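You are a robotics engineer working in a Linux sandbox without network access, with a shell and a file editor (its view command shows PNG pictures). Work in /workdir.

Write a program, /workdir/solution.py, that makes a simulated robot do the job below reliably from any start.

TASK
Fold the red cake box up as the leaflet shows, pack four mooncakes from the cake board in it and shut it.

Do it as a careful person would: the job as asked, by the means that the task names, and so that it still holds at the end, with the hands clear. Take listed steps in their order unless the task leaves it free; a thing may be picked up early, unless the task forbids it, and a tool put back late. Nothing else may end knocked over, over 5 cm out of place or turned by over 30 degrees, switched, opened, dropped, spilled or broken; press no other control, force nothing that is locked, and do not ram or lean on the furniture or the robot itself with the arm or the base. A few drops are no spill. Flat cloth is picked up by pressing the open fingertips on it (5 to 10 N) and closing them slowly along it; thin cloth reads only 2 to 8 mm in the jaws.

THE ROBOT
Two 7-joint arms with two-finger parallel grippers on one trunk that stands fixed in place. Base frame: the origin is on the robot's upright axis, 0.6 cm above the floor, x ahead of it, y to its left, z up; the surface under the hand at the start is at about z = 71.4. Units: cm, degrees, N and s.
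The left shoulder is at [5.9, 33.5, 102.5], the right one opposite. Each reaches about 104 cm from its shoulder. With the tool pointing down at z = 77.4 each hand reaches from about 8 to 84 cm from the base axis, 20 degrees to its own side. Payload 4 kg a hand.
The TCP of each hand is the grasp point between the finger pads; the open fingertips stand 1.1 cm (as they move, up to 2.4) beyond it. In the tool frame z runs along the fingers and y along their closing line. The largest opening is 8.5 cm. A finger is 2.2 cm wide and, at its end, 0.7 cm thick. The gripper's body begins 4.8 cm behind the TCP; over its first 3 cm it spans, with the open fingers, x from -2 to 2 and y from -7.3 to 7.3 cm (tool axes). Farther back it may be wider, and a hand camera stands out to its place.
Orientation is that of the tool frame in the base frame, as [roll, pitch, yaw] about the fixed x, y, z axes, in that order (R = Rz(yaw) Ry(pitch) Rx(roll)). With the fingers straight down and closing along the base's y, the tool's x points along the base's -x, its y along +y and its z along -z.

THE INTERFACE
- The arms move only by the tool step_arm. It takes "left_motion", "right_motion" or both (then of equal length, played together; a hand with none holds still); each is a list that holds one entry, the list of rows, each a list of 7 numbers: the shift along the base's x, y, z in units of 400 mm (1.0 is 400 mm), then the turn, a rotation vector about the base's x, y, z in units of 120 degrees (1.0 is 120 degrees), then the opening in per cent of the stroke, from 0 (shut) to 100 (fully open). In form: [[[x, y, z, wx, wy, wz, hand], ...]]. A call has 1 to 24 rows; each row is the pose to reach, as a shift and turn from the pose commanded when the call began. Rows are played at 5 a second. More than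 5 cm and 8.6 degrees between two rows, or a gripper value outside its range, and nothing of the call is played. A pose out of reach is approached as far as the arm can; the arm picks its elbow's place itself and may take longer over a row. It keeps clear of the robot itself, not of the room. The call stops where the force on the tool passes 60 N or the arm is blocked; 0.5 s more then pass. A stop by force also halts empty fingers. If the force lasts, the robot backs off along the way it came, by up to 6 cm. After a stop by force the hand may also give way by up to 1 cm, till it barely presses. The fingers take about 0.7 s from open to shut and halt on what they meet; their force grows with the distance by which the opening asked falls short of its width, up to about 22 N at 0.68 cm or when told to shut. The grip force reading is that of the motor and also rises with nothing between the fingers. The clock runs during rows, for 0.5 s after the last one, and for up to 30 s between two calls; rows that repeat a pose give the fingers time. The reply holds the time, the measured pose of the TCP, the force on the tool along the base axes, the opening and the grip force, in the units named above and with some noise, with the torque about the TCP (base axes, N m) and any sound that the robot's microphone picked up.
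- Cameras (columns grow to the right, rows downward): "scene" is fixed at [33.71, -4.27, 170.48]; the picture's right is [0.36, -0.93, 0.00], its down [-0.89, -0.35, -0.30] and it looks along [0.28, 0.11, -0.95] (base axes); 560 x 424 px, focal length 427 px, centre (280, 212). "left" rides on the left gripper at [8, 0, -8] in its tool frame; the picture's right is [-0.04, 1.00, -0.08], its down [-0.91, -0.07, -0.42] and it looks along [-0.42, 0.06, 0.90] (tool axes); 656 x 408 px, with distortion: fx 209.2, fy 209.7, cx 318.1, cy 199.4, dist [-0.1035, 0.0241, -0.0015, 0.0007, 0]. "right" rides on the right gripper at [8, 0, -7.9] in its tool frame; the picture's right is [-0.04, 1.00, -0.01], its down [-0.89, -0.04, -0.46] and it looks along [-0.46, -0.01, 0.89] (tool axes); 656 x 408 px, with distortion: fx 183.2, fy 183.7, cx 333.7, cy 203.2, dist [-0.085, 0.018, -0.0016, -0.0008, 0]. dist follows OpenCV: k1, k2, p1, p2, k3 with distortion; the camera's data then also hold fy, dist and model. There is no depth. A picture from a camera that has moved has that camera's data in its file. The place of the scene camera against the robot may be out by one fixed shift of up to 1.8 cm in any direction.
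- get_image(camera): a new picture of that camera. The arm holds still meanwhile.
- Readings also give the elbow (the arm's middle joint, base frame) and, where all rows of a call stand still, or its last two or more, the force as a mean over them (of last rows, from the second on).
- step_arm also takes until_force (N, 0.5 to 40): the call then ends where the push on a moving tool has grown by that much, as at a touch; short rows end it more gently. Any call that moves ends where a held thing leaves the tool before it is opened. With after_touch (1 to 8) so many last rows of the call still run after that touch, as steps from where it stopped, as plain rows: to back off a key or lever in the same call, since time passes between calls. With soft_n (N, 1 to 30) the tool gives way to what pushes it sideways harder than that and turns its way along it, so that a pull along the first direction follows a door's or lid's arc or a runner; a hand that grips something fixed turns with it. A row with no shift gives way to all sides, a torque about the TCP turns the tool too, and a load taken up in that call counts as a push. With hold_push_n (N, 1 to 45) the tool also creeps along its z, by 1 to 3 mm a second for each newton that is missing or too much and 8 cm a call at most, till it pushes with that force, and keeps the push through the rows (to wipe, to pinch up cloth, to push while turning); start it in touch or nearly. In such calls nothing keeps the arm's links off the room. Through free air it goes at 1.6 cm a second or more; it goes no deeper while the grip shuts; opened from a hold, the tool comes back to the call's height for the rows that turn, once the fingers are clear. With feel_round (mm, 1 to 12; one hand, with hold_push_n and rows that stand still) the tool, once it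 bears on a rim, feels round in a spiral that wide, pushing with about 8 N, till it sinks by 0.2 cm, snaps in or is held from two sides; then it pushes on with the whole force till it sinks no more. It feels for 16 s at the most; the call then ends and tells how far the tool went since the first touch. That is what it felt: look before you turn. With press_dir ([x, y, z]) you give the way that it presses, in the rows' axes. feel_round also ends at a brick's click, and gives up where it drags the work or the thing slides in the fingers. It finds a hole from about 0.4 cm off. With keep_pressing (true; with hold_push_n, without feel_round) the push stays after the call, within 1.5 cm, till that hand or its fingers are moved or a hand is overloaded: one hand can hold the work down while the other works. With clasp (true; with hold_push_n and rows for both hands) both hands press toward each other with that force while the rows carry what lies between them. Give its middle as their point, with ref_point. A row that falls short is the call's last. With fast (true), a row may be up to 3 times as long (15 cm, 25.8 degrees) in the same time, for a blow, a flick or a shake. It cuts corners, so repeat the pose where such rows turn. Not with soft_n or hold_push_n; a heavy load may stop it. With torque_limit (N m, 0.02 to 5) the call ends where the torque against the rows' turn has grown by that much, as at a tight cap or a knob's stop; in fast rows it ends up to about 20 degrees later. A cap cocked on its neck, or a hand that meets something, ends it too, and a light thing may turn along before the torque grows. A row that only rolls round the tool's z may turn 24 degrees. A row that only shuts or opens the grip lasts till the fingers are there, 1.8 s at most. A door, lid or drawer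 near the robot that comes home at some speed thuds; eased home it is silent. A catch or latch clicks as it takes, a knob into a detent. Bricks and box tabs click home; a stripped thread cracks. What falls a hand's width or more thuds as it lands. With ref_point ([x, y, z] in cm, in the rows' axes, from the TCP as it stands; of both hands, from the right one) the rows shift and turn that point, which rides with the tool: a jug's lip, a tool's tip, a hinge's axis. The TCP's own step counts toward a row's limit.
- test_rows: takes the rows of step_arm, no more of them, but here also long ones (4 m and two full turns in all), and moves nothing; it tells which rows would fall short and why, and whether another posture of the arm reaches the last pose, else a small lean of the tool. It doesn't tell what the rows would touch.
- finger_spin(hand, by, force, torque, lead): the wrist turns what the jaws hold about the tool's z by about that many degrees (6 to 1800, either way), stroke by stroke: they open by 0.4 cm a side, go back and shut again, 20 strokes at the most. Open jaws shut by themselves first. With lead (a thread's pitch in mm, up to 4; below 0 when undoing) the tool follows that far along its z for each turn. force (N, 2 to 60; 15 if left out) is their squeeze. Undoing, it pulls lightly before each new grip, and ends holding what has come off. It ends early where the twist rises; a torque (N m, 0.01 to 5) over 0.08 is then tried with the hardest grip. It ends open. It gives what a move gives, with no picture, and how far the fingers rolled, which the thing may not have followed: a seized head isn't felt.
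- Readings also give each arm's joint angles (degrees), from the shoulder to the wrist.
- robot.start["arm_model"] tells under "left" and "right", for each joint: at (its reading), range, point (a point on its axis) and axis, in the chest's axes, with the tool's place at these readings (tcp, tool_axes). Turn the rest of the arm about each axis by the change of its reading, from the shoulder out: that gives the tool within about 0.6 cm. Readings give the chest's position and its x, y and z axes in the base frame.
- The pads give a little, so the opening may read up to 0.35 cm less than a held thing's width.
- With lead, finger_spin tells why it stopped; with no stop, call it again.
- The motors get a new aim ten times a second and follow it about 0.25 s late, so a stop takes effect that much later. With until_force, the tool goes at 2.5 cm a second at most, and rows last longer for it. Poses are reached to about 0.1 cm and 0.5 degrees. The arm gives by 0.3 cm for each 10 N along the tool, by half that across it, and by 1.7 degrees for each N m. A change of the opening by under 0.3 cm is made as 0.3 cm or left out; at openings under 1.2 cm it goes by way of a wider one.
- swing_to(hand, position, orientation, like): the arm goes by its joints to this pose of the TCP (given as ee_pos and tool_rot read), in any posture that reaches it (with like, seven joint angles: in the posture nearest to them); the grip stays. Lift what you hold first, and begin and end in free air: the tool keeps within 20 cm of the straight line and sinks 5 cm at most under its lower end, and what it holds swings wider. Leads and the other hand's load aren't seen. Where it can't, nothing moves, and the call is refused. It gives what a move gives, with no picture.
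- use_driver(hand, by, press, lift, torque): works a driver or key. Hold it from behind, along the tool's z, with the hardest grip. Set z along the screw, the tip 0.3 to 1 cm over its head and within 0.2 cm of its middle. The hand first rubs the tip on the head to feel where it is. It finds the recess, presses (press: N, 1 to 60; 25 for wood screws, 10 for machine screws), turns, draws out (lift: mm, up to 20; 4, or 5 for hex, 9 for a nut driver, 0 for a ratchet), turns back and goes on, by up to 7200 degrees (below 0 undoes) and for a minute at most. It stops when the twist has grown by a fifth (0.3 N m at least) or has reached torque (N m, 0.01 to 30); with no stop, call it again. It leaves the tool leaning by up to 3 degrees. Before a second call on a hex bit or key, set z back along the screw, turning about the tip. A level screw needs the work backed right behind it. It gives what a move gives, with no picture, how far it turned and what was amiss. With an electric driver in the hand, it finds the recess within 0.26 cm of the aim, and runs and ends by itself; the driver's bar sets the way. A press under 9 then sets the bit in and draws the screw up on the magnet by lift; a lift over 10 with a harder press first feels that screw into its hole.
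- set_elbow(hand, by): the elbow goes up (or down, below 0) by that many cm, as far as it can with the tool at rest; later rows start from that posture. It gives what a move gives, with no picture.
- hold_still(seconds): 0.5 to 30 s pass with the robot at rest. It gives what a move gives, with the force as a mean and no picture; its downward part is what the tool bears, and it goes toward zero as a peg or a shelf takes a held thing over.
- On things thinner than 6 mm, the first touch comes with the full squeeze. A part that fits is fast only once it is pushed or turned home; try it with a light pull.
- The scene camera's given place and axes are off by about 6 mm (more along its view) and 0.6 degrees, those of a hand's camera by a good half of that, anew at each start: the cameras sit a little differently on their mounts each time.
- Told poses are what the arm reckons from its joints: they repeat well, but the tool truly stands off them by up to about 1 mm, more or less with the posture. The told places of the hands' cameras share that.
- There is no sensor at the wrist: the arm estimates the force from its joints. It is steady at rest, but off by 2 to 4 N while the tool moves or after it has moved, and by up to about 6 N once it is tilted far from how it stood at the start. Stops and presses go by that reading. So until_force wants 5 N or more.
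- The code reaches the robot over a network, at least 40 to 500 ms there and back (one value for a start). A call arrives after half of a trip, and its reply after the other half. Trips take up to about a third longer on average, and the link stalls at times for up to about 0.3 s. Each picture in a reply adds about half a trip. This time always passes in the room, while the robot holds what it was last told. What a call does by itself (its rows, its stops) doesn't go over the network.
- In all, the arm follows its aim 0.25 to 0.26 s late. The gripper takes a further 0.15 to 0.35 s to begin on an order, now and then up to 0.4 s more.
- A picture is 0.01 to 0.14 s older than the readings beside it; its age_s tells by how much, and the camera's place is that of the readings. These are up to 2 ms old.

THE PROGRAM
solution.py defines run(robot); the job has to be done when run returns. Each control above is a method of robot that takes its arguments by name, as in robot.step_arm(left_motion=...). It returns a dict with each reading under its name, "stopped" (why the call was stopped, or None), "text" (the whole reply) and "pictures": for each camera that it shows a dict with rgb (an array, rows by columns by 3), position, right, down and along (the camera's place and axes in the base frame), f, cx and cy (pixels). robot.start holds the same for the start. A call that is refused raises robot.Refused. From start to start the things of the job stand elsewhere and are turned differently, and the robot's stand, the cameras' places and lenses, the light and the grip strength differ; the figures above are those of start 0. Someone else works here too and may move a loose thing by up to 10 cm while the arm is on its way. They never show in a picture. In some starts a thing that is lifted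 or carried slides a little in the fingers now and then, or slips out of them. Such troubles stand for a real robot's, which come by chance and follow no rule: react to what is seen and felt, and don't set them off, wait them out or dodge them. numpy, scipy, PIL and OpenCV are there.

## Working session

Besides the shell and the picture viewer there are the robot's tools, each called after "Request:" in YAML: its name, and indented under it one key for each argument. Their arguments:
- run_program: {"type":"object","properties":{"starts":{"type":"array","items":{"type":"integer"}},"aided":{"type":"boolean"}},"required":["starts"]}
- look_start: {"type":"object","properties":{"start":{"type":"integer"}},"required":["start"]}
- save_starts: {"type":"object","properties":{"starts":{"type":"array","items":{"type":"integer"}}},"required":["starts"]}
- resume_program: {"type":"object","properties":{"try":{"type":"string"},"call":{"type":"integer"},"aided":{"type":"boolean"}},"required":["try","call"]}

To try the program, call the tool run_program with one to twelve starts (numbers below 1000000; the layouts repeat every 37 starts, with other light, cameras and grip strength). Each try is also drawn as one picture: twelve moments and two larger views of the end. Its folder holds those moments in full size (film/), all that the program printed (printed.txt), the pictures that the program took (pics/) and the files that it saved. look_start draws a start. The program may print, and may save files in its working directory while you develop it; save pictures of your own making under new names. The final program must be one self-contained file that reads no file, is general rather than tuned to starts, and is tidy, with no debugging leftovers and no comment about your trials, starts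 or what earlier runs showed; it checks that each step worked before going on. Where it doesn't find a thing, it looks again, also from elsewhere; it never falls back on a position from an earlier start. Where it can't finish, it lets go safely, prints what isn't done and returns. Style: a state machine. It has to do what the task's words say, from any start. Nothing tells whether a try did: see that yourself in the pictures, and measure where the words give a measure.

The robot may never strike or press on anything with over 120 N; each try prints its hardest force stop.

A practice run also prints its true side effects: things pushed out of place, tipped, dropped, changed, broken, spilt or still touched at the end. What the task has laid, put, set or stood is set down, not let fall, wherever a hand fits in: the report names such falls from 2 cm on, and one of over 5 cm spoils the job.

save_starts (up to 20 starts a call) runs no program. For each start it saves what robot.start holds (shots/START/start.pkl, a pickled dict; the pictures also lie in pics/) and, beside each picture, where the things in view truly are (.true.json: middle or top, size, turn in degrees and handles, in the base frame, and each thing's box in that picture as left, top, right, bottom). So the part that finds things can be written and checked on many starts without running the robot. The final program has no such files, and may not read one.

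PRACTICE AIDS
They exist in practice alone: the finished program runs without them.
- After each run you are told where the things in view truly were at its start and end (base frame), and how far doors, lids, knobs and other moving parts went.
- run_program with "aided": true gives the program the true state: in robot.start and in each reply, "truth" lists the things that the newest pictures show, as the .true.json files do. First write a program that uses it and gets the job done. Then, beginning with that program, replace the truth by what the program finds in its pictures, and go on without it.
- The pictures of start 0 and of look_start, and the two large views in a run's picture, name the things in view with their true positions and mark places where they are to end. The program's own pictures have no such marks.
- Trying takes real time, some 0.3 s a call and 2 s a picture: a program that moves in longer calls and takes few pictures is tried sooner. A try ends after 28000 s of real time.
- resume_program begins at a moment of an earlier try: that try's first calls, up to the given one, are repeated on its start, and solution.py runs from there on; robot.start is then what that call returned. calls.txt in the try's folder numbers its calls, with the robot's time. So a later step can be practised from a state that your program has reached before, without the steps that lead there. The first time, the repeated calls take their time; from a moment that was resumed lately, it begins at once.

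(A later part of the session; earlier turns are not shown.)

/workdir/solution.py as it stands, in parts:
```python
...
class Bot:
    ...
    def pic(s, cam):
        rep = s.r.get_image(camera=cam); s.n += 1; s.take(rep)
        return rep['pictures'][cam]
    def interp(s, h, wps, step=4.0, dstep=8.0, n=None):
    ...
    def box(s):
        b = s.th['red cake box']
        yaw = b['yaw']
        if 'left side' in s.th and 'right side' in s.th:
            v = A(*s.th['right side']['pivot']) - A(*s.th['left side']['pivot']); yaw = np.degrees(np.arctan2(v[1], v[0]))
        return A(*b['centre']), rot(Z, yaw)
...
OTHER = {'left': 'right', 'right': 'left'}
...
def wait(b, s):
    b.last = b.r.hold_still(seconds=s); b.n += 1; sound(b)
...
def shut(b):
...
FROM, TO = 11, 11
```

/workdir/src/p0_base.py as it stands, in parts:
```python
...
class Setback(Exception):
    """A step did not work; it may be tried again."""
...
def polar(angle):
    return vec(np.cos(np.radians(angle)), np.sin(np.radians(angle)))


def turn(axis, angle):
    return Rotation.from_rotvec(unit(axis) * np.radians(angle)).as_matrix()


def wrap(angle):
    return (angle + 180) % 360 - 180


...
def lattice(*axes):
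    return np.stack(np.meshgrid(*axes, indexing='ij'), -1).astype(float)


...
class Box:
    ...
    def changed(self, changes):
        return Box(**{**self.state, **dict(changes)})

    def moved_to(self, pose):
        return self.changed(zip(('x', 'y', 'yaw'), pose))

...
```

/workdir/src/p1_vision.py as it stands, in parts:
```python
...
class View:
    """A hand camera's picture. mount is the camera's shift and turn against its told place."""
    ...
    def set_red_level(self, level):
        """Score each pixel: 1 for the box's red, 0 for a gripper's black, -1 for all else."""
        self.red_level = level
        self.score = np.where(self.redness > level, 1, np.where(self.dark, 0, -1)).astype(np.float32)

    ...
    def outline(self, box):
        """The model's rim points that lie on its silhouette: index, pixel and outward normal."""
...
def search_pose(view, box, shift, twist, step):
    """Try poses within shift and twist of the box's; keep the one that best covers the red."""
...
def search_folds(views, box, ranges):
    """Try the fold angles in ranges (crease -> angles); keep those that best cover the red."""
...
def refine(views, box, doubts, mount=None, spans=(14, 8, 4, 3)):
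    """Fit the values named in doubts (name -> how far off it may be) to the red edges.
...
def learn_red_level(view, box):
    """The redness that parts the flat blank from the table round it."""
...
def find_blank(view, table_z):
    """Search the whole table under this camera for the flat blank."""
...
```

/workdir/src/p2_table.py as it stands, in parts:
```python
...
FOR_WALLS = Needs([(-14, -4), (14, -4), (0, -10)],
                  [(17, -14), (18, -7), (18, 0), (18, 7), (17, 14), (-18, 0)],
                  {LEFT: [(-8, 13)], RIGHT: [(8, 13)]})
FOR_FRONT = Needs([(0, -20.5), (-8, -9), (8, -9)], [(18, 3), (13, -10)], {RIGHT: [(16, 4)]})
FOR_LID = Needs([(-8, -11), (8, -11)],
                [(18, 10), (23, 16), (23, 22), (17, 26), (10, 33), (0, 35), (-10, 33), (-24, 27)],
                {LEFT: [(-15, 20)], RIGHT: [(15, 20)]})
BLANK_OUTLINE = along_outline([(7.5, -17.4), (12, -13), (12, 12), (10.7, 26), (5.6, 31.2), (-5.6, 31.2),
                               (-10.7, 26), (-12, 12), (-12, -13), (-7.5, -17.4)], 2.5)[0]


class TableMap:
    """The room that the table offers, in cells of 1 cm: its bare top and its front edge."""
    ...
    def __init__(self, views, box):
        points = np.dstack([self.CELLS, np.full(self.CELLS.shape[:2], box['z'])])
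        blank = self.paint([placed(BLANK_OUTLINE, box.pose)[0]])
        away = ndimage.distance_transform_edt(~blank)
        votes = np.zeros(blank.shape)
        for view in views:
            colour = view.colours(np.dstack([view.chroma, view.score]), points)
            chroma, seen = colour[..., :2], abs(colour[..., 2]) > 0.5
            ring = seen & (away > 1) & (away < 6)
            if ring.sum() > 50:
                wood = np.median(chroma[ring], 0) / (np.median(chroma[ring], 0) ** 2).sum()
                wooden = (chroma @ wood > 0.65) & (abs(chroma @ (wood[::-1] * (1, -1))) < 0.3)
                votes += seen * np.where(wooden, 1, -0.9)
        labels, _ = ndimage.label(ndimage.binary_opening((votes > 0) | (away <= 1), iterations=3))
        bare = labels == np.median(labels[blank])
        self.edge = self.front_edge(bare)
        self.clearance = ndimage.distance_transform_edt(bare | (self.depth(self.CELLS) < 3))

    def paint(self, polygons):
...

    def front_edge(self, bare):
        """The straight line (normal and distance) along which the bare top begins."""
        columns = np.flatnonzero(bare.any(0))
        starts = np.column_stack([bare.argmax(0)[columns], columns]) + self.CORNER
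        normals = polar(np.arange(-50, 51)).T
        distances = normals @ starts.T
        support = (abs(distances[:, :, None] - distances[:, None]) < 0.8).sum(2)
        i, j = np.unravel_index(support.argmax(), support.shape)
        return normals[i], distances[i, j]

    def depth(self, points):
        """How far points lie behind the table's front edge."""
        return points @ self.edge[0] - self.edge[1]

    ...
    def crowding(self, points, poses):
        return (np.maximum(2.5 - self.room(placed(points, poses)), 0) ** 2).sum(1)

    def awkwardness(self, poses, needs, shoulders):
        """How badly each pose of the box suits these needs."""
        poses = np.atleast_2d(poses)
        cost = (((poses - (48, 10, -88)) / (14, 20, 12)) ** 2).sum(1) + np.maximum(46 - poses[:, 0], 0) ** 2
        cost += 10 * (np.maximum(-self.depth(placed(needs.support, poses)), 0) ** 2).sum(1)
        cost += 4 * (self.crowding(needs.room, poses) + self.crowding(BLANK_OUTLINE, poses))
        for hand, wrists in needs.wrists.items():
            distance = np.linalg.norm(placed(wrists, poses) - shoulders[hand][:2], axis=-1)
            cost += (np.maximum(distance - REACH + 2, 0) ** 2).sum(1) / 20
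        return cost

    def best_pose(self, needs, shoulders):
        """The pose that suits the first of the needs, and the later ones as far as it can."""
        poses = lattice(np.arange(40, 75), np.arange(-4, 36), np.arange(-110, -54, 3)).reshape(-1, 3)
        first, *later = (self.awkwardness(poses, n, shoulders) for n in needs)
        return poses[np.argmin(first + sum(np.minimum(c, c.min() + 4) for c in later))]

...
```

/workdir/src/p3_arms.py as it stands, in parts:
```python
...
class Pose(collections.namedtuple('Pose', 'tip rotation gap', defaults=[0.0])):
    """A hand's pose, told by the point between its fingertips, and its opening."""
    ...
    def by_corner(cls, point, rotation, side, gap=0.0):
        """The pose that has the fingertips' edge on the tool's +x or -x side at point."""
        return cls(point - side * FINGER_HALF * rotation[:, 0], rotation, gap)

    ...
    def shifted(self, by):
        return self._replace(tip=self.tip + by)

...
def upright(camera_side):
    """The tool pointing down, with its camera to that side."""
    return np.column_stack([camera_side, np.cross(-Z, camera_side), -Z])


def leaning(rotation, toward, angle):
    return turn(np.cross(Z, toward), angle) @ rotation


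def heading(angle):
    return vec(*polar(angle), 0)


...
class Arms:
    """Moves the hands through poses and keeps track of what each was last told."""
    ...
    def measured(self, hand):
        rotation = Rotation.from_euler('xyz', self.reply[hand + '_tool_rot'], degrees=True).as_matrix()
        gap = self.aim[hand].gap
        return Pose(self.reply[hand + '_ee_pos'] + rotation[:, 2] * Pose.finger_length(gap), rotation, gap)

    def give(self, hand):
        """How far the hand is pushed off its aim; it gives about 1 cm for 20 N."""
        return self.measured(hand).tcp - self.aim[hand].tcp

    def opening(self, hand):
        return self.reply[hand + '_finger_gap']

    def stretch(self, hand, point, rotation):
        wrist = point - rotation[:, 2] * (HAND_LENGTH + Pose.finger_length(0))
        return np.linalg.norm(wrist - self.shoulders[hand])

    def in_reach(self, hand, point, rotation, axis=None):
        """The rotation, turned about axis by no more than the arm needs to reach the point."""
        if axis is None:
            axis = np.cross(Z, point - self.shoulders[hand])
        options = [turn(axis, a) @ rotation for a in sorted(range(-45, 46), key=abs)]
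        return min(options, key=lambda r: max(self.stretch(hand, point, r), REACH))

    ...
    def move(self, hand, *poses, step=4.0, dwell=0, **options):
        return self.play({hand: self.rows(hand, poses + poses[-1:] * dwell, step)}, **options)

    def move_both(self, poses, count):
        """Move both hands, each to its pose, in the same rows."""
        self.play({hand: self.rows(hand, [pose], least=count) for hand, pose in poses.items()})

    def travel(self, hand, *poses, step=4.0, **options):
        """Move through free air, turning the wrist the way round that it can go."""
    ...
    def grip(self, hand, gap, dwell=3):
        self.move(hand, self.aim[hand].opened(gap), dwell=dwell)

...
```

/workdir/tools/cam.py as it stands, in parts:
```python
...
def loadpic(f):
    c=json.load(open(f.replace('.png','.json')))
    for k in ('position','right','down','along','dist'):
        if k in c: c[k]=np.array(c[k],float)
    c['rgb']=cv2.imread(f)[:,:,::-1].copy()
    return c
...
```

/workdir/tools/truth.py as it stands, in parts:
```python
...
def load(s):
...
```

View /workdir/v/a.png

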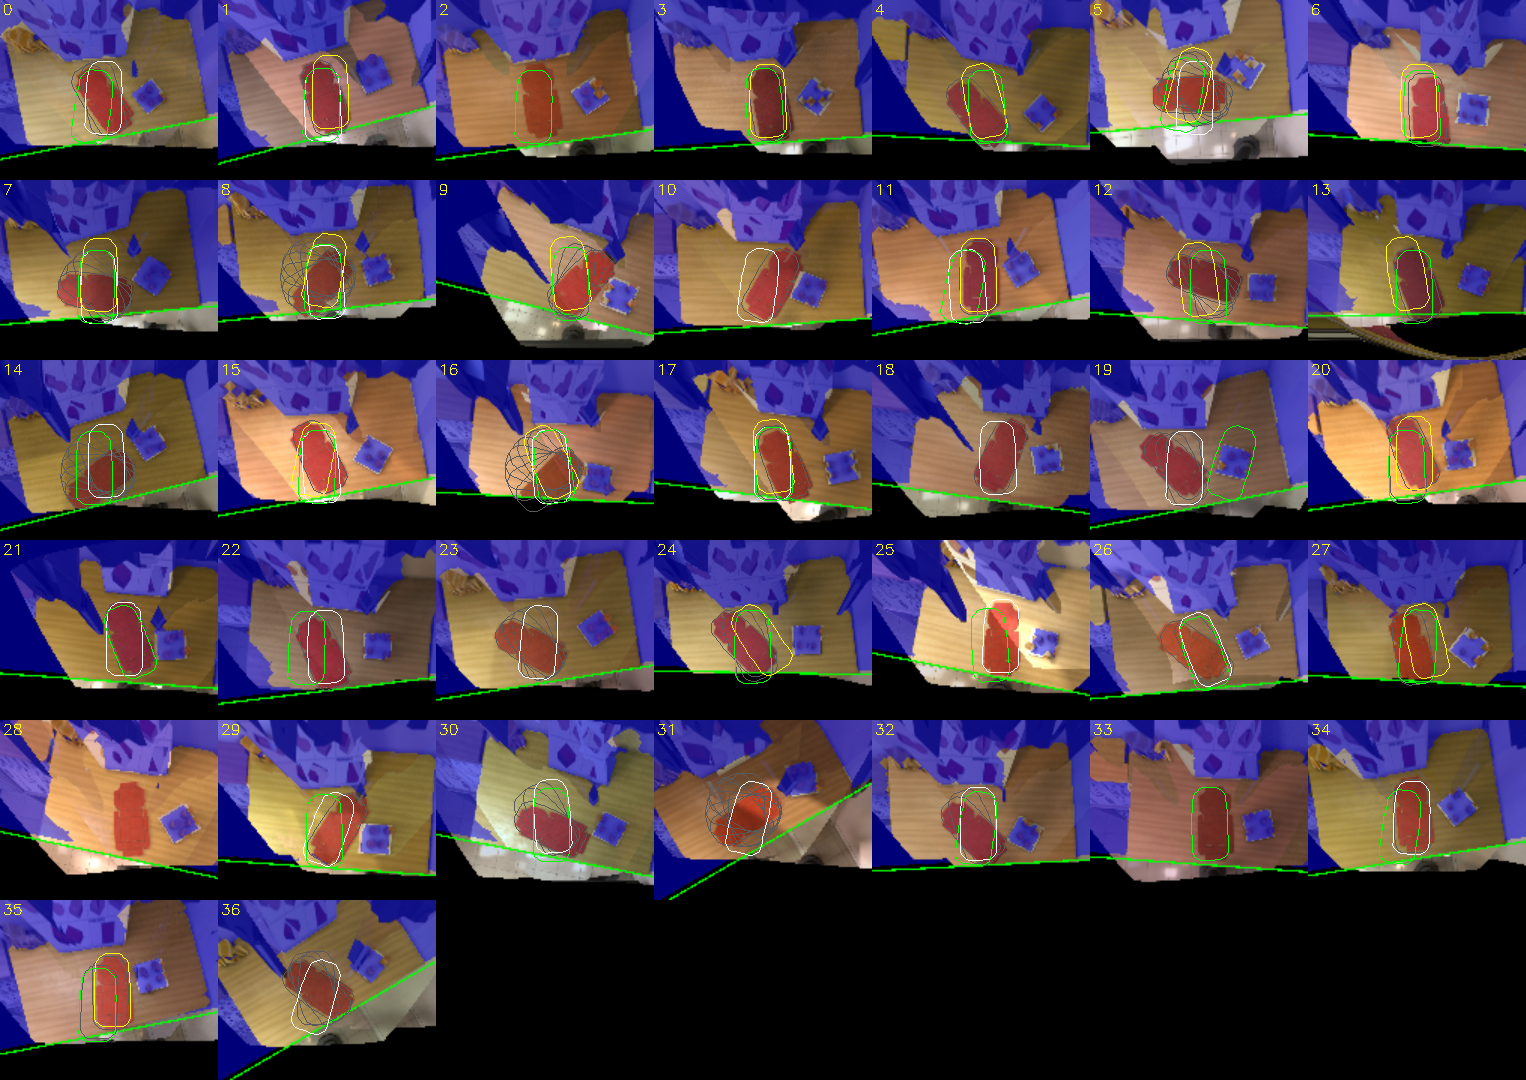

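```bash
cd /workdir && python3 - <<'E'
s=open('src/p2_table.py').read()
s=s.replace("[(18, 10), (23, 16), (23, 22), (17, 26), (10, 33), (0, 35), (-10, 33), (-24, 27)]","[(15, 0), (18, 10), (22, 16), (22, 22), (16, 26), (-16, 26), (-26, 25)]")
s=s.replace("""(-7.5, -17.4)], 2.5)[0]
""","""(-7.5, -17.4)], 2.5)[0]
FOOTPRINT = np.vstack([BLANK_OUTLINE, lattice([-5, 5], np.arange(-9, 25, 8)).reshape(-1, 2)])
""")
s=s.replace("self.crowding(BLANK_OUTLINE","self.crowding(FOOTPRINT")
s=s.replace("""        self.edge = self.front_edge(bare)
        self.clearance = ndimage.distance_transform_edt(bare | (self.depth(self.CELLS) < 3))
""","""        self.edge = self.front_edge(bare, votes < 0)
        free = ndimage.binary_opening(bare | (self.depth(self.CELLS) < 3), iterations=5)
        self.clearance = ndimage.distance_transform_edt(free) - ndimage.distance_transform_edt(~free)
""")
s=s.replace('''    def front_edge(self, bare):
        """The straight line (normal and distance) along which the bare top begins."""
        columns = np.flatnonzero(bare.any(0))
        starts = np.column_stack([bare.argmax(0)[columns], columns]) + self.CORNER
''','''    def front_edge(self, bare, other):
        """The straight line (normal and distance) along which the bare top is seen to begin."""
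        rows, columns = bare.argmax(0), np.arange(bare.shape[1])
        starts = np.column_stack([rows, columns])[(rows > 2) & other[rows - 2, columns]] + self.CORNER
        if len(starts) < 20:
            raise Setback("the table's front edge is not in sight")
''')
open('src/p2_table.py','w').write(s)
E
cat > src/p5_job.py <<'E'
# ----------------------------------------------------------------------------------- the job

TABLE_GUESS = 71.4
TRIES = 4
DONE = 'done'
LOCKED = {'front': 90, 'rim': 87, 'inner': 93, 'left side': 91, 'right side': 91,
          'left front ear': 90, 'right front ear': 90}


def require(condition, complaint):
    if not condition:
        raise Setback(complaint)


class Workplace:
    """What all the states share: the arms, the cameras, the box as last seen, and common moves."""

    def __init__(self, robot):
        self.robot = robot
        self.arms = Arms(robot)
        self.mounts = {hand: np.zeros(6) for hand in OTHER}
        self.red_levels = dict.fromkeys(OTHER, 0.55)
        self.box = None
        self.table = None
        self.loose = set()

    # -- looking

    def view(self, hand):
        view = View(self.robot.get_image(camera=hand)['pictures'][hand], self.mounts[hand])
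        view.set_red_level(self.red_levels[hand])
        return view

    def look(self, *hands, folds=None):
        """Find the box anew. folds names creases that were just worked, with angles to try."""
        views = [self.view(hand) for hand in hands]
        folds = folds or {}
        doubts = {**POSE_DOUBT, **dict.fromkeys(sorted(self.loose), 3), **dict.fromkeys(folds, 6)}

        def fitted(box):
            box = refine(views, search_folds(views, box, folds), doubts)[0]
            return np.mean([view.agreement(box) for view in views]), box

        quality, box = fitted(self.box)
        if quality < 0.9:
            other_quality, other = fitted(search_pose(views[0], self.box, 13, 32, 1))
            if other_quality > quality:
                quality, box = other_quality, other
        require(quality > 0.5, 'the box does not look as it should')
        self.box = box
        return box

    def inspect(self, folds=None):
        """Look at the box from both sides, with the hands off it."""
        self.stand_by(LEFT, RIGHT)
        self.look(LEFT, RIGHT, folds=folds)
        self.loose |= set(folds or ())
        return self.box

    # -- moving

    def park(self, hand):
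        y = -24 if hand == RIGHT else np.clip(self.box['y'] + 30, 36, 54)
        self.arms.travel(hand, Pose(vec(46, y, TABLE_GUESS + 26), upright(-X)))

    def stand_by(self, *hands):
        """Bring hands to their waiting places, above and beside the box."""
        for hand in hands:
            spot = self.box.point(SIGN[hand] * 19, -1, 16)
            self.arms.travel(hand, Pose(spot, self.arms.in_reach(hand, spot, upright(-self.box.ey))))

    def outward(self, hand):
        return SIGN[hand] * self.box.ex

    def hold(self, hand, spot, rotation, press, side=0, gap=0.0):
        """Pin the box to the table: press the fingertips on a spot, aiming press cm under it."""
        def above(height):
            point = self.box.point(*spot)
            return Pose.by_corner(point + height * Z, self.arms.in_reach(hand, point, rotation), side, gap)

        for _ in range(TRIES):
            self.stand_by(OTHER[hand])
            self.arms.travel(hand, above(12 - spot[2]))
            before = self.box.pose
            if np.all(abs(self.look(OTHER[hand]).pose - before) < (1.5, 1.5, 5)):
                break
        self.arms.travel(hand, above(11 - spot[2]), above(0.7), step=1.5)
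        self.arms.move(hand, above(-press), step=0.6)
        require(self.arms.give(hand)[2] > press - 0.5, 'the box is not under the fingers')
        return self.look(OTHER[hand])

    def hold_floor(self, hand, y):
        return self.hold(hand, (0, y, CARD), leaning(upright(-self.box.ey), self.outward(hand), 25), 1.8)

    def lift_off(self, hand):
        aim = self.arms.aim[hand]
        self.arms.move(hand, aim.shifted(2.4 * Z), step=0.8)
        self.arms.move(hand, aim.shifted((self.box['z'] + 12 - aim.tip[2]) * Z), step=2)

    def let_go(self):
        """Draw both hands back along their fingers; the one that pins the box goes last."""
        arms = self.arms
        for hand in sorted(OTHER, key=lambda h: arms.give(h)[2]):
            pose = arms.measured(hand)
            if self.box and pose.tip[2] < self.box['z'] + 24:
                try:
                    if pose.gap == 0 and arms.opening(hand) > 0.1:
                        arms.grip(hand, 3)
                    pose = arms.measured(hand)
                    back = pose.shifted(0.5 * Z - 9 * pose.rotation[:, 2])
                    arms.move(hand, pose.shifted(0.5 * Z), back, back.shifted(4 * Z), step=1)
                except (Setback, self.robot.Refused) as trouble:
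                    print(f'The {hand} hand could not draw back all the way: {trouble}')

    def slide_box(self, *needs):
        """Slide the box with the left hand to where the coming work can best be done."""
        arms = self.arms
        for _ in range(TRIES):
            goal = self.table.best_pose(needs, arms.shoulders)
            now, best = self.table.awkwardness([self.box.pose, goal], needs[0], arms.shoulders)
            if now < best + 2:
                return
            self.park(RIGHT)
            self.drag(goal)
        raise Setback('the box does not follow the hand')

    def drag(self, goal):
        """Press the spread fingertips on the box's floor and lead it along a free route."""
        arms = self.arms
        twist = -90 if self.box['yaw'] > -20 else 0

        def over(pose, height):
            return Pose(vec(*pose[:2], self.box['z'] + CARD + height), upright(heading(pose[2] + twist)), 6)

        arms.travel(LEFT, over(self.box.pose, 16))
        start = self.look(LEFT).pose
        arms.travel(LEFT, over(start, 10), over(start, 0.8), step=1.5)
        arms.move(LEFT, over(start, -0.7), step=0.5)
        route = [start, *self.table.route(start, goal)]
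        for i in range(0, len(route) - 1, 10):
            if np.any(abs(self.look(LEFT).pose - route[i]) > (1.5, 1.5, 4)):
                break
            leg = route[i + 1:i + 11]
            arms.move(LEFT, *(over(pose, -0.7) for pose in leg), step=1.2)
            self.box = self.box.moved_to(leg[-1])
        self.lift_off(LEFT)
        self.look(LEFT)


class Survey(Workplace):
    """The states that find the blank and the table and measure how the cameras sit."""

    LOOKOUTS = ((48, 16), (56, 28), (54, 2))

    def find_box(self):
        self.park(RIGHT)
        for x, y in self.LOOKOUTS:
            self.arms.travel(LEFT, Pose(vec(x, y, TABLE_GUESS + 30), upright(-X)))
            view = self.view(LEFT)
            box = find_blank(view, TABLE_GUESS)
            if view.agreement(box) > 0.8:
                self.box, self.red_levels[LEFT] = box, view.red_level
                return
        raise Setback('the flat box is nowhere in sight')

    def feel_table(self):
        """Take the table's height from a touch on the box's floor."""
        arms = self.arms
        spot = Pose(self.box.point(0, 0, CARD), upright(-X))
        arms.travel(LEFT, spot.shifted(10 * Z), spot.shifted(3 * Z))
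        touched = arms.move(LEFT, spot.shifted(-2.5 * Z), step=0.25, until_force=8)
        tip = arms.measured(LEFT).tip
        arms.travel(LEFT, spot.shifted(20 * Z))
        require(touched, 'the table is not where it seemed')
        self.box = self.box.changed({'z': tip[2] - CARD})
        require(np.linalg.norm(self.look(LEFT).origin - tip) < 6, 'the box has been moved')

    def calibrate(self, hand, azimuths):
        """Fit the camera's mount to pictures of the flat blank, taken with the hand turned about."""
        views = []
        for azimuth, (y, height) in zip(azimuths, ((0, 14), (7, 27), (12, 17))):
            spot = self.box.point(0, y, height)
            self.arms.travel(hand, Pose(spot, self.arms.in_reach(hand, spot, upright(heading(azimuth)))))
            views.append(self.view(hand))
        self.red_levels[hand] = np.median([learn_red_level(view, self.box) for view in views])
        for view in views:
            view.set_red_level(self.red_levels[hand])
        box, mount = refine(views, self.box, POSE_DOUBT, np.zeros(6))
        if min(view.agreement(box) for view in views) < 0.8:
            self.box = find_blank(views[-1], box['z']).changed({'z': box['z']})
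            raise Setback('the box has been moved')
        self.box, self.mounts[hand] = box, mount
        return views

    def map_table(self):
        views = self.calibrate(LEFT, (170, 260, 340))
        self.table = TableMap([*views, self.view(RIGHT)], self.box)

    def calibrate_right(self):
        self.park(LEFT)
        self.calibrate(RIGHT, (30, 100, 185))


class Tray(Workplace):
    """The states that fold the tray: the leaflet's pictures 2 to 5.

    A crease springs back to about two thirds of its fold, so each is folded well past its end.
    """

    def prise_up(self, hand, hinge, outward, width, rotation, top, pull):
        """Raise a panel that lies flat: press on its cut edge and carry that up by friction."""
        arms, holder = self.arms, OTHER[hand]
        side = -np.sign(rotation[:, 0] @ outward)

        def at(u, z):
            return Pose.by_corner(hinge + u * outward + z * Z, rotation, side)

        def corner():
            return arms.measured(hand).tip - FINGER_HALF * outward - hinge

        arms.travel(hand, at(width + 0.8, 9), at(width + 0.8, 1), step=3)
        arms.move(hand, at(width + 0.8, -0.25), step=0.5)
        hinge = hinge + corner()[2] * Z
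        arms.move(hand, at(width + 0.8, -0.1), at(width, -0.1), step=0.5)
        pinned = arms.aim[holder]
        arms.move_both({hand: at(width - 1.7, -0.1), holder: pinned.shifted(pull * outward)}, 5)
        pivot = vec(corner() @ outward - width, CARD / 2)

        def arc(angle):
            push = min(angle / 4, 4) * polar(angle + 90) - np.interp(angle, [30, 50], [21, 16]) * polar(angle)
            return at(*(pivot + width * polar(angle) - CARD / 2 * polar(angle + 90) + push * (0.08, 0.05)))

        arms.move(hand, *map(arc, range(0, top + 1, 4)), step=0.5, dwell=4)
        arms.move_both({hand: at(width + 1, width * polar(top)[1]), holder: pinned}, 5)
        arms.move(hand, at(width + 1.2, 0.3), step=1)

    def fold_side(self, hand):
        arms, name = self.arms, hand + ' side'
        box = self.hold_floor(OTHER[hand], 0)
        outward = self.outward(hand)
        hinge = box.origin + SIDE_X * outward

        def at(u, z, lean=0):
            return Pose.by_corner(hinge + u * outward + z * Z, leaning(upright(-outward), outward, lean), 1)

        def arc(angle):
            return at(*behind_panel(3.6, angle), np.interp(angle, [50, 95], [0, 20]))

        if box[name] < 12:
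            self.prise_up(hand, hinge, outward, 4.35, upright(-outward), 48, 0.5)
        else:
            arms.travel(hand, at(5.6, 9), at(5.6, 0.4), step=2)
        arms.move(hand, at(4, 0.3), *map(arc, np.linspace(15, 162, 24)), step=0.7)
        arms.wait(4)
        arms.move(hand, *map(arc, (125, 100, 80, 65)), at(7, 9), step=1.5)
        self.lift_off(OTHER[hand])
        self.box = box.changed({name: 90})
        require(self.inspect({name: range(0, 91, 10)})[name] > 72, f'the {name} is not up')

    def fold_ear(self, hand, end):
        arms, name, wall = self.arms, f'{hand} {end} ear', hand + ' side'
        sign = 1 if end == 'back' else -1
        box = self.hold_floor(OTHER[hand], -4 * sign)

        def at(u, v, z):
            """The finger's middle, 1.5 cm up from its tip, u outside the wall and v beyond its end."""
            point = box.point(SIGN[hand] * (SIDE_X + u), sign * (EAR_Y + v), z)
            rotation = arms.in_reach(hand, point, upright(-box.ey), box.ex)
            return Pose(point + 1.5 * rotation[:, 2], rotation)

        def arc(angle, z=2.7):
            return at(*(3.9 * polar(90 + angle) + 1.3 * polar(angle)), z)

        arms.travel(hand, arc(-60, 8.5))
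        arms.travel(hand, arc(-60), step=1.5)
        arms.move(hand, *map(arc, range(-48, 161, 8)))
        arms.wait(3)
        arms.move(hand, *map(arc, (135, 110, 90, 70, 60)), arc(60, 8.5), at(3.8, -4, 8.5))
        arms.move(hand, at(3.8, -4, 4), at(1.15, -4, 4), step=1, dwell=3)
        arms.move(hand, at(3.8, -4, 4), at(6, -4, 10), step=1.5)
        self.lift_off(OTHER[hand])
        self.box = box.changed({name: 90, wall: 90})
        box = self.inspect({name: range(0, 91, 15), wall: range(60, 91, 10)})
        require(box[name] > 55 and box[wall] > 75, f'the {name} is not folded in')

    def hold_for_front(self):
        box = self.box
        point = box.point(0, 2.5, CARD)
        options = [leaning(leaning(upright(-box.ex), box.ex, 8 + t), box.ey, 20 - t) for t in range(25)]
        rotation = min(options, key=lambda r: max(self.arms.stretch(RIGHT, point, r), REACH - 2))
        return self.hold(RIGHT, (0, 2.5, CARD), rotation, 1.8)

    def fold_front(self):
        """Curl the front's three creases, then push the front wall upright."""
        arms = self.arms
        box = self.hold_for_front()

        def at(u, z, lean=0):
            return Pose.by_corner(box.point(0, -END_Y - u, z), leaning(upright(-box.ey), -box.ey, lean), -1)

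        def curl(angle):
            point = (0, 0.1) + WALL * polar(angle) + 0.7 * polar(2 * angle) + 2.7 * polar(3 * angle + 12)
            return at(*point, min(20, angle * 1.5))

        def push(angle):
            return at(*(3.4 * polar(angle)), np.interp(angle, [15, 30, 55, 85], [20, 30, 25, 0]))

        arms.travel(LEFT, at(10, 10).shifted(-15 * box.ex))
        if box['front'] + box['rim'] + box['inner'] < 15:
            self.prise_up(LEFT, box.point(0, -12.9, 0), -box.ey, 4.2, upright(-box.ey), 56, 0.9)
        else:
            arms.travel(LEFT, at(10, 10), at(10, 0.4), step=2)
        arms.move(LEFT, at(8.5, 0.3), *map(curl, range(0, 41, 2)), step=0.7)
        arms.wait(2)
        arms.move(LEFT, curl(30), curl(20), at(9, 3, 10), at(8, 0.6, 10), step=1)
        arms.move(LEFT, at(6, 0.7, 15), at(4.7, 0.8, 18), *map(push, range(18, 91, 8)), step=0.7)
        arms.wait(3)
        arms.move(LEFT, at(4, 3), at(6, 5), at(6, 12), at(6, 14).shifted(-15 * box.ex))
        self.lift_off(RIGHT)
        self.box = box.changed({'front': 50, 'rim': 15, 'inner': 25})
        box = self.inspect({'front': range(0, 71, 10), 'rim': (0, 15), 'inner': range(0, 61, 20)})
        require(box['front'] > 35, 'the front wall is not up')

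    def roll_inner_wall(self):
        """Draw the inner wall over the ears with one finger, then pinch it till its tabs click."""
        arms = self.arms
        box = self.hold_for_front()

        def at(y, z, gap, lean=0):
            """The inner finger's pad at y, z."""
            rotation = leaning(upright(box.ex), -box.ey, lean)
            return Pose(box.point(-2.5, y, z) + rotation[:, 1] * gap / 2, rotation, gap)

        arms.travel(LEFT, at(-14.5, 13, 3, 20).shifted(-12 * box.ex), at(-14.5, 11, 3, 20))
        arms.move(LEFT, at(-14.5, 5.8, 3, 20), step=1.5)
        arms.move(LEFT, *(at(y, z, 3, 20) for y, z in ((-11, 6.5), (-8.5, 6.6), (-7, 6.3), (-6, 5.7), (-5.6, 5))),
                  at(-5.4, 4.3, 3.3, 20), step=1)
        clicks = arms.clicks
        for place in ((-5.2, 3.6, 3.5, 20), (-5, 2.8, 3.7, 18), (-4.8, 2, 3.7, 14), (-4.8, 1, 3.7, 5), (-5.7, 0.9, 2.7),
                      (-6.4, 0.8, 2), (-6.9, 0.7, 1.5), (-7.3, 0.6, 1), (-7.8, 0.5, 0), (-7.6, 0.4, 0)):
            arms.move(LEFT, at(*place), step=0.5, dwell=2)
            require(arms.give(LEFT)[2] < 1.6, 'the inner wall jams')
        pinched = arms.opening(LEFT)
        arms.move(LEFT, at(-6.3, 1, 3), dwell=4)
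        arms.move(LEFT, at(-6.3, 10, 3), at(-6.3, 14, 3).shifted(-12 * box.ex), step=3)
        self.lift_off(RIGHT)
        self.box = box.changed(LOCKED)
        box = self.inspect({'front': range(50, 91, 10), 'rim': (50, 87), 'inner': (50, 93)})
        require(box['front'] > 80 and (arms.clicks > clicks or 0.6 < pinched < 1.15), 'the inner wall has not locked')
        self.box = box.changed(LOCKED)
        self.loose -= set(LOCKED)


def behind_panel(radius, angle):
    """The point on the outer face of a panel, folded up by angle, at radius from its hinge."""
    return (0, CARD / 2) + radius * polar(angle) - CARD / 2 * polar(angle + 90)


E
cat > src/p8_run.py <<'E'
class Job(Survey, Tray):
    """The state machine. A state that meets a setback lets go, looks again and has another try."""

    def states(self):
        return {
            'find the box': self.find_box,
            'feel the table': self.feel_table,
            'map the table': self.map_table,
            'lay the box ready': partial(self.slide_box, FOR_WALLS, FOR_FRONT, FOR_LID),
            'calibrate the right camera': self.calibrate_right,
            'fold the left side up': partial(self.fold_side, LEFT),
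            'fold the right side up': partial(self.fold_side, RIGHT),
            'fold the right front ear in': partial(self.fold_ear, RIGHT, 'front'),
            'fold the right back ear in': partial(self.fold_ear, RIGHT, 'back'),
            'fold the left front ear in': partial(self.fold_ear, LEFT, 'front'),
            'fold the left back ear in': partial(self.fold_ear, LEFT, 'back'),
            'make room for the front': partial(self.slide_box, FOR_FRONT, FOR_LID),
            'fold the front wall up': self.fold_front,
            'roll the inner wall in': self.roll_inner_wall,
            'make room for the lid': partial(self.slide_box, FOR_LID),
        }

    def run(self):
        actions = self.states()
        order = [*actions, DONE]
        state, setbacks = order[0], 0
        while state != DONE:
            try:
                actions[state]()
                state, setbacks = order[order.index(state) + 1], 0
            except (Setback, self.robot.Refused) as trouble:
                print(f'Setback at "{state}": {trouble}')
                self.let_go()
                setbacks += 1
                if setbacks == TRIES:
                    print('Not done:', '; '.join(order[order.index(state):-1]))
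                    return
        print('The box is folded, packed and shut.')


def run(robot):
    Job(robot).run()
E
cat > src/p9_dev.py <<'E'


# ======================= development hooks
import pickle, os, traceback
np.set_printoptions(precision=2, suppress=True, linewidth=220)
TN = {'front wall': 'front', 'wall top': 'rim', 'inner wall': 'inner', 'back wall': 'back', 'lid flap': 'flap', 'left lid wing': 'left wing', 'right lid wing': 'right wing'}
def short(n): return ''.join(w[0] for w in n.split()).upper() if ' ' in n else n[:2]
class Spy:
    def __init__(s, r): s.r = r; s.start = r.start; s.Refused = r.Refused; s.n = 0; s.th = {}; s.cakes = []; s.pics = []; s.log = []
    def __getattr__(s, k):
        def f(**kw):
            rep = getattr(s.r, k)(**kw); s.n += 1
            if k == 'get_image':
                s.pics.append((kw['camera'], s.n, rep['pictures'][kw['camera']]['position']))
                t = rep.get('truth') or []
                if isinstance(t, dict): t = t.get('things', t)
                s.cakes = [q for q in t if q['name'] == 'mooncake']
                for q in t: n = q['name'].replace('red cake box ', ''); s.th[TN.get(n, n)] = q
            else:
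                s.th = {}; s.pics = []
                t = [l for l in rep['text'].split('\n') if not l.startswith(('left_', 'right_', 'chest', 'time'))]
                t = [l for l in t if re.search('stop|reach|heard|clear|short|block', l)]
                if t: print(f'   [{s.n}] !!', ' | '.join(t)[:260])
            return rep
        return f
def truth_pose(th):
    PIV = {'left side': (-7.65, 0), 'right side': (7.65, 0), 'front': (0, -8.15), 'back': (0, 8.15)}
    m = [v for k, v in PIV.items() if k in th]; w = [th[k]['pivot'][:2] for k in PIV if k in th]
    if 'red cake box' in th: m.append((0, 0)); w.append(th['red cake box']['centre'][:2])
    if len(m) < 2: return None
    m = np.array(m, float); w = np.array(w); mc = m - m.mean(0); wc = w - w.mean(0)
    a = np.degrees(np.arctan2((mc[:, 0] * wc[:, 1] - mc[:, 1] * wc[:, 0]).sum(), (mc * wc).sum()))
    return vec(*(w.mean(0) - turn(Z, a)[:2, :2] @ m.mean(0)), a)
_look = Workplace.look; _agree = View.agreement; AG = []
def agreement(v, b): a = _agree(v, b); AG.append(a); return a
View.agreement = agreement
def look(self, *hands, **kw):
    r = self.robot; prior = self.box; AG.clear(); r.pics = []; loose = set(self.loose)
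    try: return _look(self, *hands, **kw)
    finally:
        tp = truth_pose(r.th); b = self.box; ang = {k: v['now'] for k, v in r.th.items() if 'now' in v}
        err = '' if tp is None else 'err %s %.1f' % ((b.pose - tp)[:2] @ b.axes[:2, :2], wrap(b['yaw'] - tp[2]))
        show = [k for k in PANELS if k in (kw.get('folds') or ()) or abs(ang.get(k, b[k]) - b[k]) > 8]
        print(f' [{r.n}] look', ''.join(h[0] for h in hands), np.round(b.pose, 1), err, 'ag', np.round(AG, 2), ' '.join(f"{short(k)}={b[k]:.0f}/{ang.get(k, np.nan):.0f}" for k in show), ('TILT %s' % r.th['red cake box']['tilt']) if r.th.get('red cake box', {}).get('tilt') else '')
        r.log.append(dict(n=r.n, pics=r.pics, prior=prior.state, fit=b.state, kw=kw, loose=loose, pose=tp, ang=ang, mounts=dict(self.mounts), levels=dict(self.red_levels)))
Workplace.look = look
_play = Arms.play
def play(self, paths, **kw):
    try: return _play(self, paths, **kw)
    finally:
        for h in paths:
            g = self.give(h); q = self.reply[h + '_joint angles']
            print(f'      .[{self.robot.n}] {h[0]} tip', np.round(self.measured(h).tip, 1), 'give', g, 'gap', self.opening(h), self.reply[h + '_grip_force'], 'q', np.round(q).astype(int), 'el', np.round(self.reply[h + '_elbow']).astype(int))
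Arms.play = play
_states = Job.states
def states(self):
    acts = _states(self); out = {}
    for i, (k, f) in enumerate(acts.items()):
        def g(i=i, k=k, f=f):
            print(f'=== {i} {k} (after call {self.robot.n})'); snap(self, i); f()
            if 'calib' in k or 'map' in k: print('   mounts', self.mounts, self.red_levels, 'z %.2f' % self.box['z'], self.robot.th.get('red cake box', {}).get('centre'), 'edge', self.table.edge)
        if FROM <= i <= TO: out[k] = g
    return out
def snap(self, i):
    d = {k: v for k, v in vars(self).items() if k not in ('robot', 'arms', 'box', 'table')}
    if not os.path.exists(f'state{i}.pkl'): pickle.dump((d, self.box and self.box.state, self.table and vars(self.table), self.robot.n), open(f'state{i}.pkl', 'wb'))
Job.states = states
def run(robot):
    spy = Spy(robot); job = Job(spy)
    if STATE:
        d, b, t, spy.n = pickle.load(open(f'/workdir/runs/{STATE}/state{FROM}.pkl', 'rb')); vars(job).update(d); job.box = Box(**b)
        if t: job.table = TableMap.__new__(TableMap); vars(job.table).update(t)
    try: job.run(); snap(job, TO + 1); print('=== end after call', spy.n)
    except Exception: print(traceback.format_exc())
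    finally:
        pickle.dump(spy.log, open('looks.pkl', 'wb')); print(' ' * 3000)
E
cat > mk.sh <<'E'
#!/bin/bash
# mk.sh            -> final program ; mk.sh FROM TO [STATE] [TRIES] -> with dev hooks
cd /workdir
if [ -z "$1" ]; then cat src/p[0-8]_*.py > solution.py; else cat src/p[0-9]_*.py > solution.py; echo "FROM, TO, STATE = $1, $2, '$3'" >> solution.py; fi
python3 -m py_compile solution.py
E
cat > tools/log.sh <<'E'
#!/bin/bash
# log.sh RUNDIR [pattern-to-drop]
grep -v '^ *$' /workdir/runs/$1/printed.txt | grep -v "${2:-^      \.}" | cut -c1-${W:-190}
E
chmod +x mk.sh tools/log.sh; ./mk.sh 0 14
```

```text
(no output)
```

Request:
run_program:
  starts: [8]
  aided: true

```text
start 8: the program ran to its end; ended at 67 s after 36 calls; force stops 0; side effects: none; picture: runs/047_start8/film.png
truly, at the start (base frame, cm): red cake box middle [60.1, 16.4, 71.2], turned 52.0 degrees; mooncake middle [57.5, -14.3, 73.4], turned -166.0 degrees; red cake box inside top [60.0, 16.5, 71.3], turned 52.0 degrees; mooncake middle [65.0, -9.2, 73.4], turned -103.0 degrees; mooncake middle [62.5, -22.0, 73.4], turned -177.0 degrees; mooncake middle [70.4, -16.8, 73.4], turned -155.0 degrees; red cake box left back ear middle [46.0, 15.0, 71.2], turned to 0.0 degrees (shut 90.0, open 0.0); red cake box back wall middle [52.0, 22.8, 71.2], turned to -0.0 degrees (shut 90.0, open 0.0); red cake box left side middle [54.1, 8.7, 71.2], turned to 0.0 degrees (shut 90.0, open 0.0); red cake box left lid wing middle [38.6, 22.0, 71.2], turned to 0.0 degrees (shut 90.0, open 0.0); red cake box lid middle [44.2, 28.8, 71.2], turned to 0.0 degrees (shut 90.0, open 0.0); red cake box right back ear middle [58.1, 30.4, 71.2], turned to 0.0 degrees (shut 90.0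, open 0.0); red cake box right side middle [66.2, 24.1, 71.2], turned to 0.0 degrees (shut 90.0, open 0.0); red cake box front wall middle [68.3, 10.0, 71.2], turned to -0.0 degrees (shut 90.0, open 0.0); red cake box left front ear middle [62.4, 2.2, 71.2], turned to -0.0 degrees (shut 90.0, open 0.0); cake board middle [63.9, -16.0, 71.6], turned 18.0 degrees
truly, at the end (base frame, cm): red cake box middle [60.1, 16.4, 71.2], turned 52.0 degrees; mooncake middle [57.5, -14.3, 73.4], turned -166.0 degrees; red cake box inside top [60.0, 16.5, 71.3], turned 52.0 degrees; mooncake middle [65.0, -9.2, 73.4], turned -103.0 degrees; mooncake middle [62.5, -22.0, 73.4], turned -177.0 degrees; mooncake middle [70.4, -16.8, 73.4], turned -155.0 degrees; red cake box left side middle [54.1, 8.7, 71.2], turned to 0.0 degrees (shut 90.0, open 0.0); red cake box back wall middle [52.0, 22.8, 71.2], turned to 0.0 degrees (shut 90.0, open 0.0); red cake box left back ear middle [46.0, 15.0, 71.2], turned to 0.0 degrees (shut 90.0, open 0.0); red cake box front wall middle [68.3, 10.0, 71.2], turned to 0.0 degrees (shut 90.0, open 0.0); red cake box left front ear middle [62.4, 2.2, 71.2], turned to 0.0 degrees (shut 90.0, open 0.0); red cake box right side middle [66.2, 24.1, 71.2], turned to 0.0 degrees (shut 90.0, open 0.0); cake board middle [63.9, -16.0, 71.6], turned 18.0 degrees; red cake box wall top middle [70.2, 8.5, 71.2], turned to -0.0 degrees (shut 90.0, open 0.0); red cake box right back ear middle [58.1, 30.4, 71.2], turned to 0.0 degrees (shut 90.0, open 0.0); red cake box inner wall middle [72.1, 7.0, 71.2], turned to -0.0 degrees (shut 90.0, open 0.0)
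truly, parts that move: red cake box left back ear turns from 90 (shut) to 0 (open) degrees: 0 at the start, 0 to 0 on the way, 0 at the end; red cake box back wall turns from 90 (shut) to 0 (open) degrees: -0 at the start, -0 to -0 on the way, 0 at the end; red cake box left side turns from 90 (shut) to 0 (open) degrees: 0 at the start, 0 to 0 on the way, 0 at the end; red cake box left lid wing turns from 90 (shut) to 0 (open) degrees: 0 at the start, 0 to 0 on the way, 0 at the end; red cake box lid turns from 90 (shut) to 0 (open) degrees: 0 at the start, 0 to 0 on the way, -0 at the end; red cake box right back ear turns from 90 (shut) to 0 (open) degrees: 0 at the start, 0 to 0 on the way, 0 at the end; red cake box right side turns from 90 (shut) to 0 (open) degrees: 0 at the start, 0 to 0 on the way, 0 at the end; red cake box front wall turns from 90 (shut) to 0 (open) degrees: -0 at the start, -0 to -0 on the way, 0 at the end
```

```bash
cd /workdir; tools/log.sh 047_start8
```

```text
=== 0 find the box (after call 0)
=== 1 feel the table (after call 3)
   [5] !! stopped in row 15 (left hand): the force on the tool changed by as much as was asked; the commanded pose now lies on the row's line, as far along as the tool got
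 [7] look l [60.7 15.9 51.4] err [-0.03 -0.77] -0.5 ag [0.95]  
=== 2 map the table (after call 7)
   mounts {'left': array([ 0.21, -0.34, -0.28, -0.02, -0.28, -0.03]), 'right': array([0., 0., 0., 0., 0., 0.])} {'left': np.float32(0.37130186), 'right': 0.55} z 70.96 [60.1, 16.4, 71.2] edg
=== 3 lay the box ready (after call 14)
 [17] look l [60.4 16.3 51.4] err [ 0.06 -0.3 ] -0.6 ag [0.87 0.87]  
 [20] look l [59.9 16.5 51.6] err [0.01 0.21] -0.4 ag [0.68 0.62]  
   [21] !! stopped in row 3 (left hand): the held thing left the tool; the commanded pose is now the measured one
 [23] look l [57.  14.3  1. ] err [-3.14 -2.09] -51.0 ag [0.05 0.1 ]  
Setback at "lay the box ready": the box does not look as it should
=== 3 lay the box ready (after call 24)
 [27] look l [57.  14.3  1. ] err [-3.14 -2.09] -51.0 ag [0.11 0.17]  
Setback at "lay the box ready": the box does not look as it should
=== 3 lay the box ready (after call 28)
 [31] look l [57.  14.3  1. ] err [-3.14 -2.09] -51.0 ag [0.1  0.18]  
Setback at "lay the box ready": the box does not look as it should
=== 3 lay the box ready (after call 32)
 [35] look l [57.  14.3  1. ] err [-3.14 -2.09] -51.0 ag [0.11 0.18]  
Setback at "lay the box ready": the box does not look as it should
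Not done: lay the box ready; calibrate the right camera; fold the left side up; fold the right side up; fold the right front ear in; fold the right back ear in; fold the left front ear in; f
=== end after call 36
```

```bash
cd /workdir && tools/log.sh 047_start8 zzz | sed -n 4,30p; cat > tools/ov.py <<'E'
# ov.py RUN n [n...] : overlay of the fitted model for the looks at these calls
import sys,pickle,glob,json; sys.path.insert(0,'/workdir/tools')
from cam import loadpic
exec(''.join(open(f).read() for f in sorted(glob.glob('/workdir/src/p[0-8]_*.py'))))
np.set_printoptions(precision=2,suppress=True,linewidth=200)
def looks(run):
    L=pickle.load(open(f'/workdir/runs/{run}/looks.pkl','rb')); F={}
    for f in sorted(glob.glob(f'/workdir/runs/{run}/pics/*.png')):
        F.setdefault(tuple(np.round(json.load(open(f[:-3]+'json'))['position'],2)),[]).append(f)
    for l in L:
        l['files']=[]
        for h,n,p in l['pics']:
            k=min(F,key=lambda k:np.abs(np.array(k)-p).sum()); l['files'].append((h,F[k].pop(0) if len(F[k])>1 else F[k][0]))
    return L
def views(l):
    vs=[]
    for h,f in l['files']:
        v=View(loadpic(f),l['mounts'][h]); v.set_red_level(l['levels'][h]); vs.append(v)
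    return vs
def overlay(v,box):
    im=np.clip(v.rgb[:,:,::-1]*1.25,0,255).astype(np.uint8).copy()
    e=(v.score>0)^ndimage.binary_erosion(v.score>0); im[e]=(255,255,0); im[v.score==0]=im[v.score==0]//2+(60,0,0)
    for p in v.outline(box)[1]: cv2.circle(im,tuple(np.round(p).astype(int)),1,(0,255,0),-1)
    return im
def mont(ims,cols=3,sc=.75):
    while len(ims)%cols: ims.append(ims[0]*0)
    cv2.imwrite('/workdir/v/a.png',cv2.resize(np.vstack([np.hstack(ims[i:i+cols]) for i in range(0,len(ims),cols)]),None,fx=sc,fy=sc,interpolation=cv2.INTER_AREA))
if __name__=='__main__':
    ims=[]
    for a in sys.argv[1:]:
        if '_' in a: L=looks(a); continue
        for l in L:
            if l['n']==int(a): ims+=[overlay(v,Box(**l['fit'])) for v in views(l)]
    mont(ims,min(3,len(ims)) if len(ims)!=4 else 2)
E
python3 tools/ov.py 047_start8 17 20 23; ls runs/047_start8/pics | grep png | tr '\n' ' '
```

```text
=== 1 feel the table (after call 3)
      .[4] l tip [60.6 15.7 74.2] give [-0.02 -0.09  0.  ] gap 0.0 36.8 q [  1  57 -32  77  33  54 140] el [ 41  33 126]
   [5] !! stopped in row 15 (left hand): the force on the tool changed by as much as was asked; the commanded pose now lies on the row's line, as far along as the tool got
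      .[5] l tip [60.6 15.7 71.3] give [0. 0. 0.] gap 0.0 36.3 q [  2  60 -30  78  34  51 139] el [ 42  32 124]
      .[6] l tip [60.7 15.8 91.2] give [0.05 0.05 0.  ] gap 0.0 37.3 q [  0  46 -37  67  26  75 145] el [ 36  34 132]
 [7] look l [60.7 15.9 51.4] err [-0.03 -0.77] -0.5 ag [0.95]  
=== 2 map the table (after call 7)
      .[8] l tip [60.8 15.9 84.9] give [ 0.12  0.01 -0.1 ] gap 0.0 37.0 q [ -1  50 -38  72  30  68 152] el [ 38  34 130]
      .[10] l tip [55.3 20.3 97.9] give [ 0.1   0.03 -0.01] gap 0.0 37.1 q [  3  31 -20  75  11  76  77] el [ 27  33 139]
      .[12] l tip [51.4 23.4 88. ] give [0.06 0.01 0.01] gap 0.0 36.7 q [11 29 -1 95  1 56  8] el [ 26  30 139]
   mounts {'left': array([ 0.21, -0.34, -0.28, -0.02, -0.28, -0.03]), 'right': array([0., 0., 0., 0., 0., 0.])} {'left': np.float32(0.37130186), 'right': 0.55} z 70.96 [60.1, 16.4, 71.2] edg
=== 3 lay the box ready (after call 14)
      .[15] r tip [ 46.  -24.1  97.4] give [-0.05 -0.07  0.01] gap 0.0 24.0 q [-25  25 -54  95  21  71 146] el [ 21 -41 141]
      .[16] l tip [60.4 16.3 87.2] give [ 0.16  0.07 -0.1 ] gap 6.04 0.1 q [14 43 -5 73  4 65 19] el [ 34  26 133]
 [17] look l [60.4 16.3 51.4] err [ 0.06 -0.3 ] -0.6 ag [0.87 0.87]  
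      .[18] l tip [60.5 16.3 72. ] give [ 0.13  0.03 -0.04] gap 6.04 0.1 q [14 55 -5 79  5 46 18] el [ 40  25 127]
      .[19] l tip [60.6 16.3 71.3] give [0.18 0.05 0.74] gap 5.85 0.3 q [14 56 -5 79  5 45 18] el [ 40  25 126]
 [20] look l [59.9 16.5 51.6] err [0.01 0.21] -0.4 ag [0.68 0.62]  
   [21] !! stopped in row 3 (left hand): the held thing left the tool; the commanded pose is now the measured one
      .[22] l tip [57.4 14.2 71.2] give [ 0.39 -0.01  0.68] gap 6.0 2.1 q [ 10  55 -17  85  20  43  53] el [ 40  27 127]
 [23] look l [57.  14.3  1. ] err [-3.14 -2.09] -51.0 ag [0.05 0.1 ]  
Setback at "lay the box ready": the box does not look as it should
      .[24] l tip [57.3 14.3 84.7] give [ 0.01 -0.01  0.01] gap 5.92 0.1 q [  8  43 -21  80  16  59  56] el [ 34  30 133]
=== 3 lay the box ready (after call 24)
      .[25] r tip [ 46.  -24.1  97.4] give [-0.05 -0.07  0.01] gap 0.0 24.0 q [-25  25 -54  95  21  71 146] el [ 21 -41 141]
      .[26] l tip [57.1 14.2 87.2] give [ 0.05 -0.08 -0.08] gap 5.92 0.1 q [  8  41 -21  78  16  63  57] el [ 33  29 134]
 [27] look l [57.  14.3  1. ] err [-3.14 -2.09] -51.0 ag [0.11 0.17]  
000_left.png 000_right.png 000_scene.png 003_left.png 009_left.png 011_left.png 014_left.png 016_left.png 017_right.png 021_left.png 025_left.png 029_left.png 034_left.png 039_left.png 044_left.png 
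```

View /workdir/v/a.png

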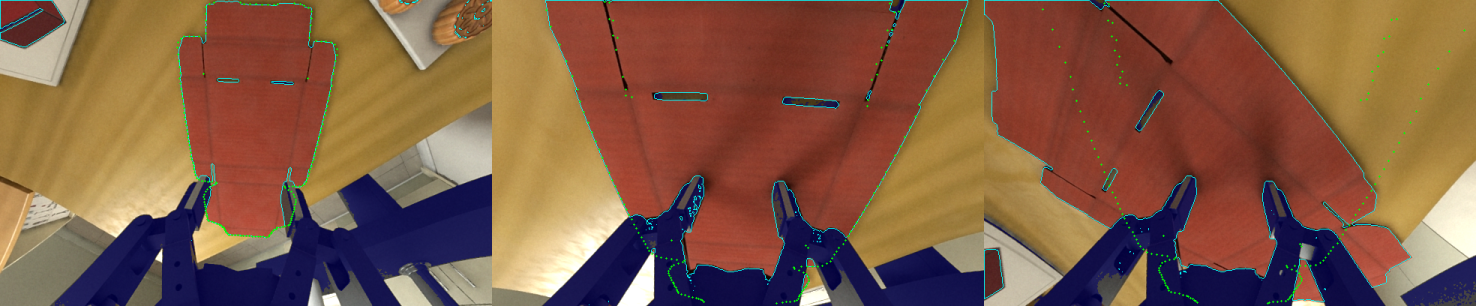

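```bash
cd /workdir && grep -l -i -E "drag|slide" dev/e*.py runs/*/printed.txt; for r in $(grep -l -i -E "drag|slide" runs/0[0-3]*/printed.txt | head -3); do echo $r; grep -i -A1 -E "drag|slide" $r | head -14 | cut -c1-170; done; grep -i -h -B3 -E "drag|slide" dev/e*.py | head -24 | cut -c1-220
```

```text
(no output)
```

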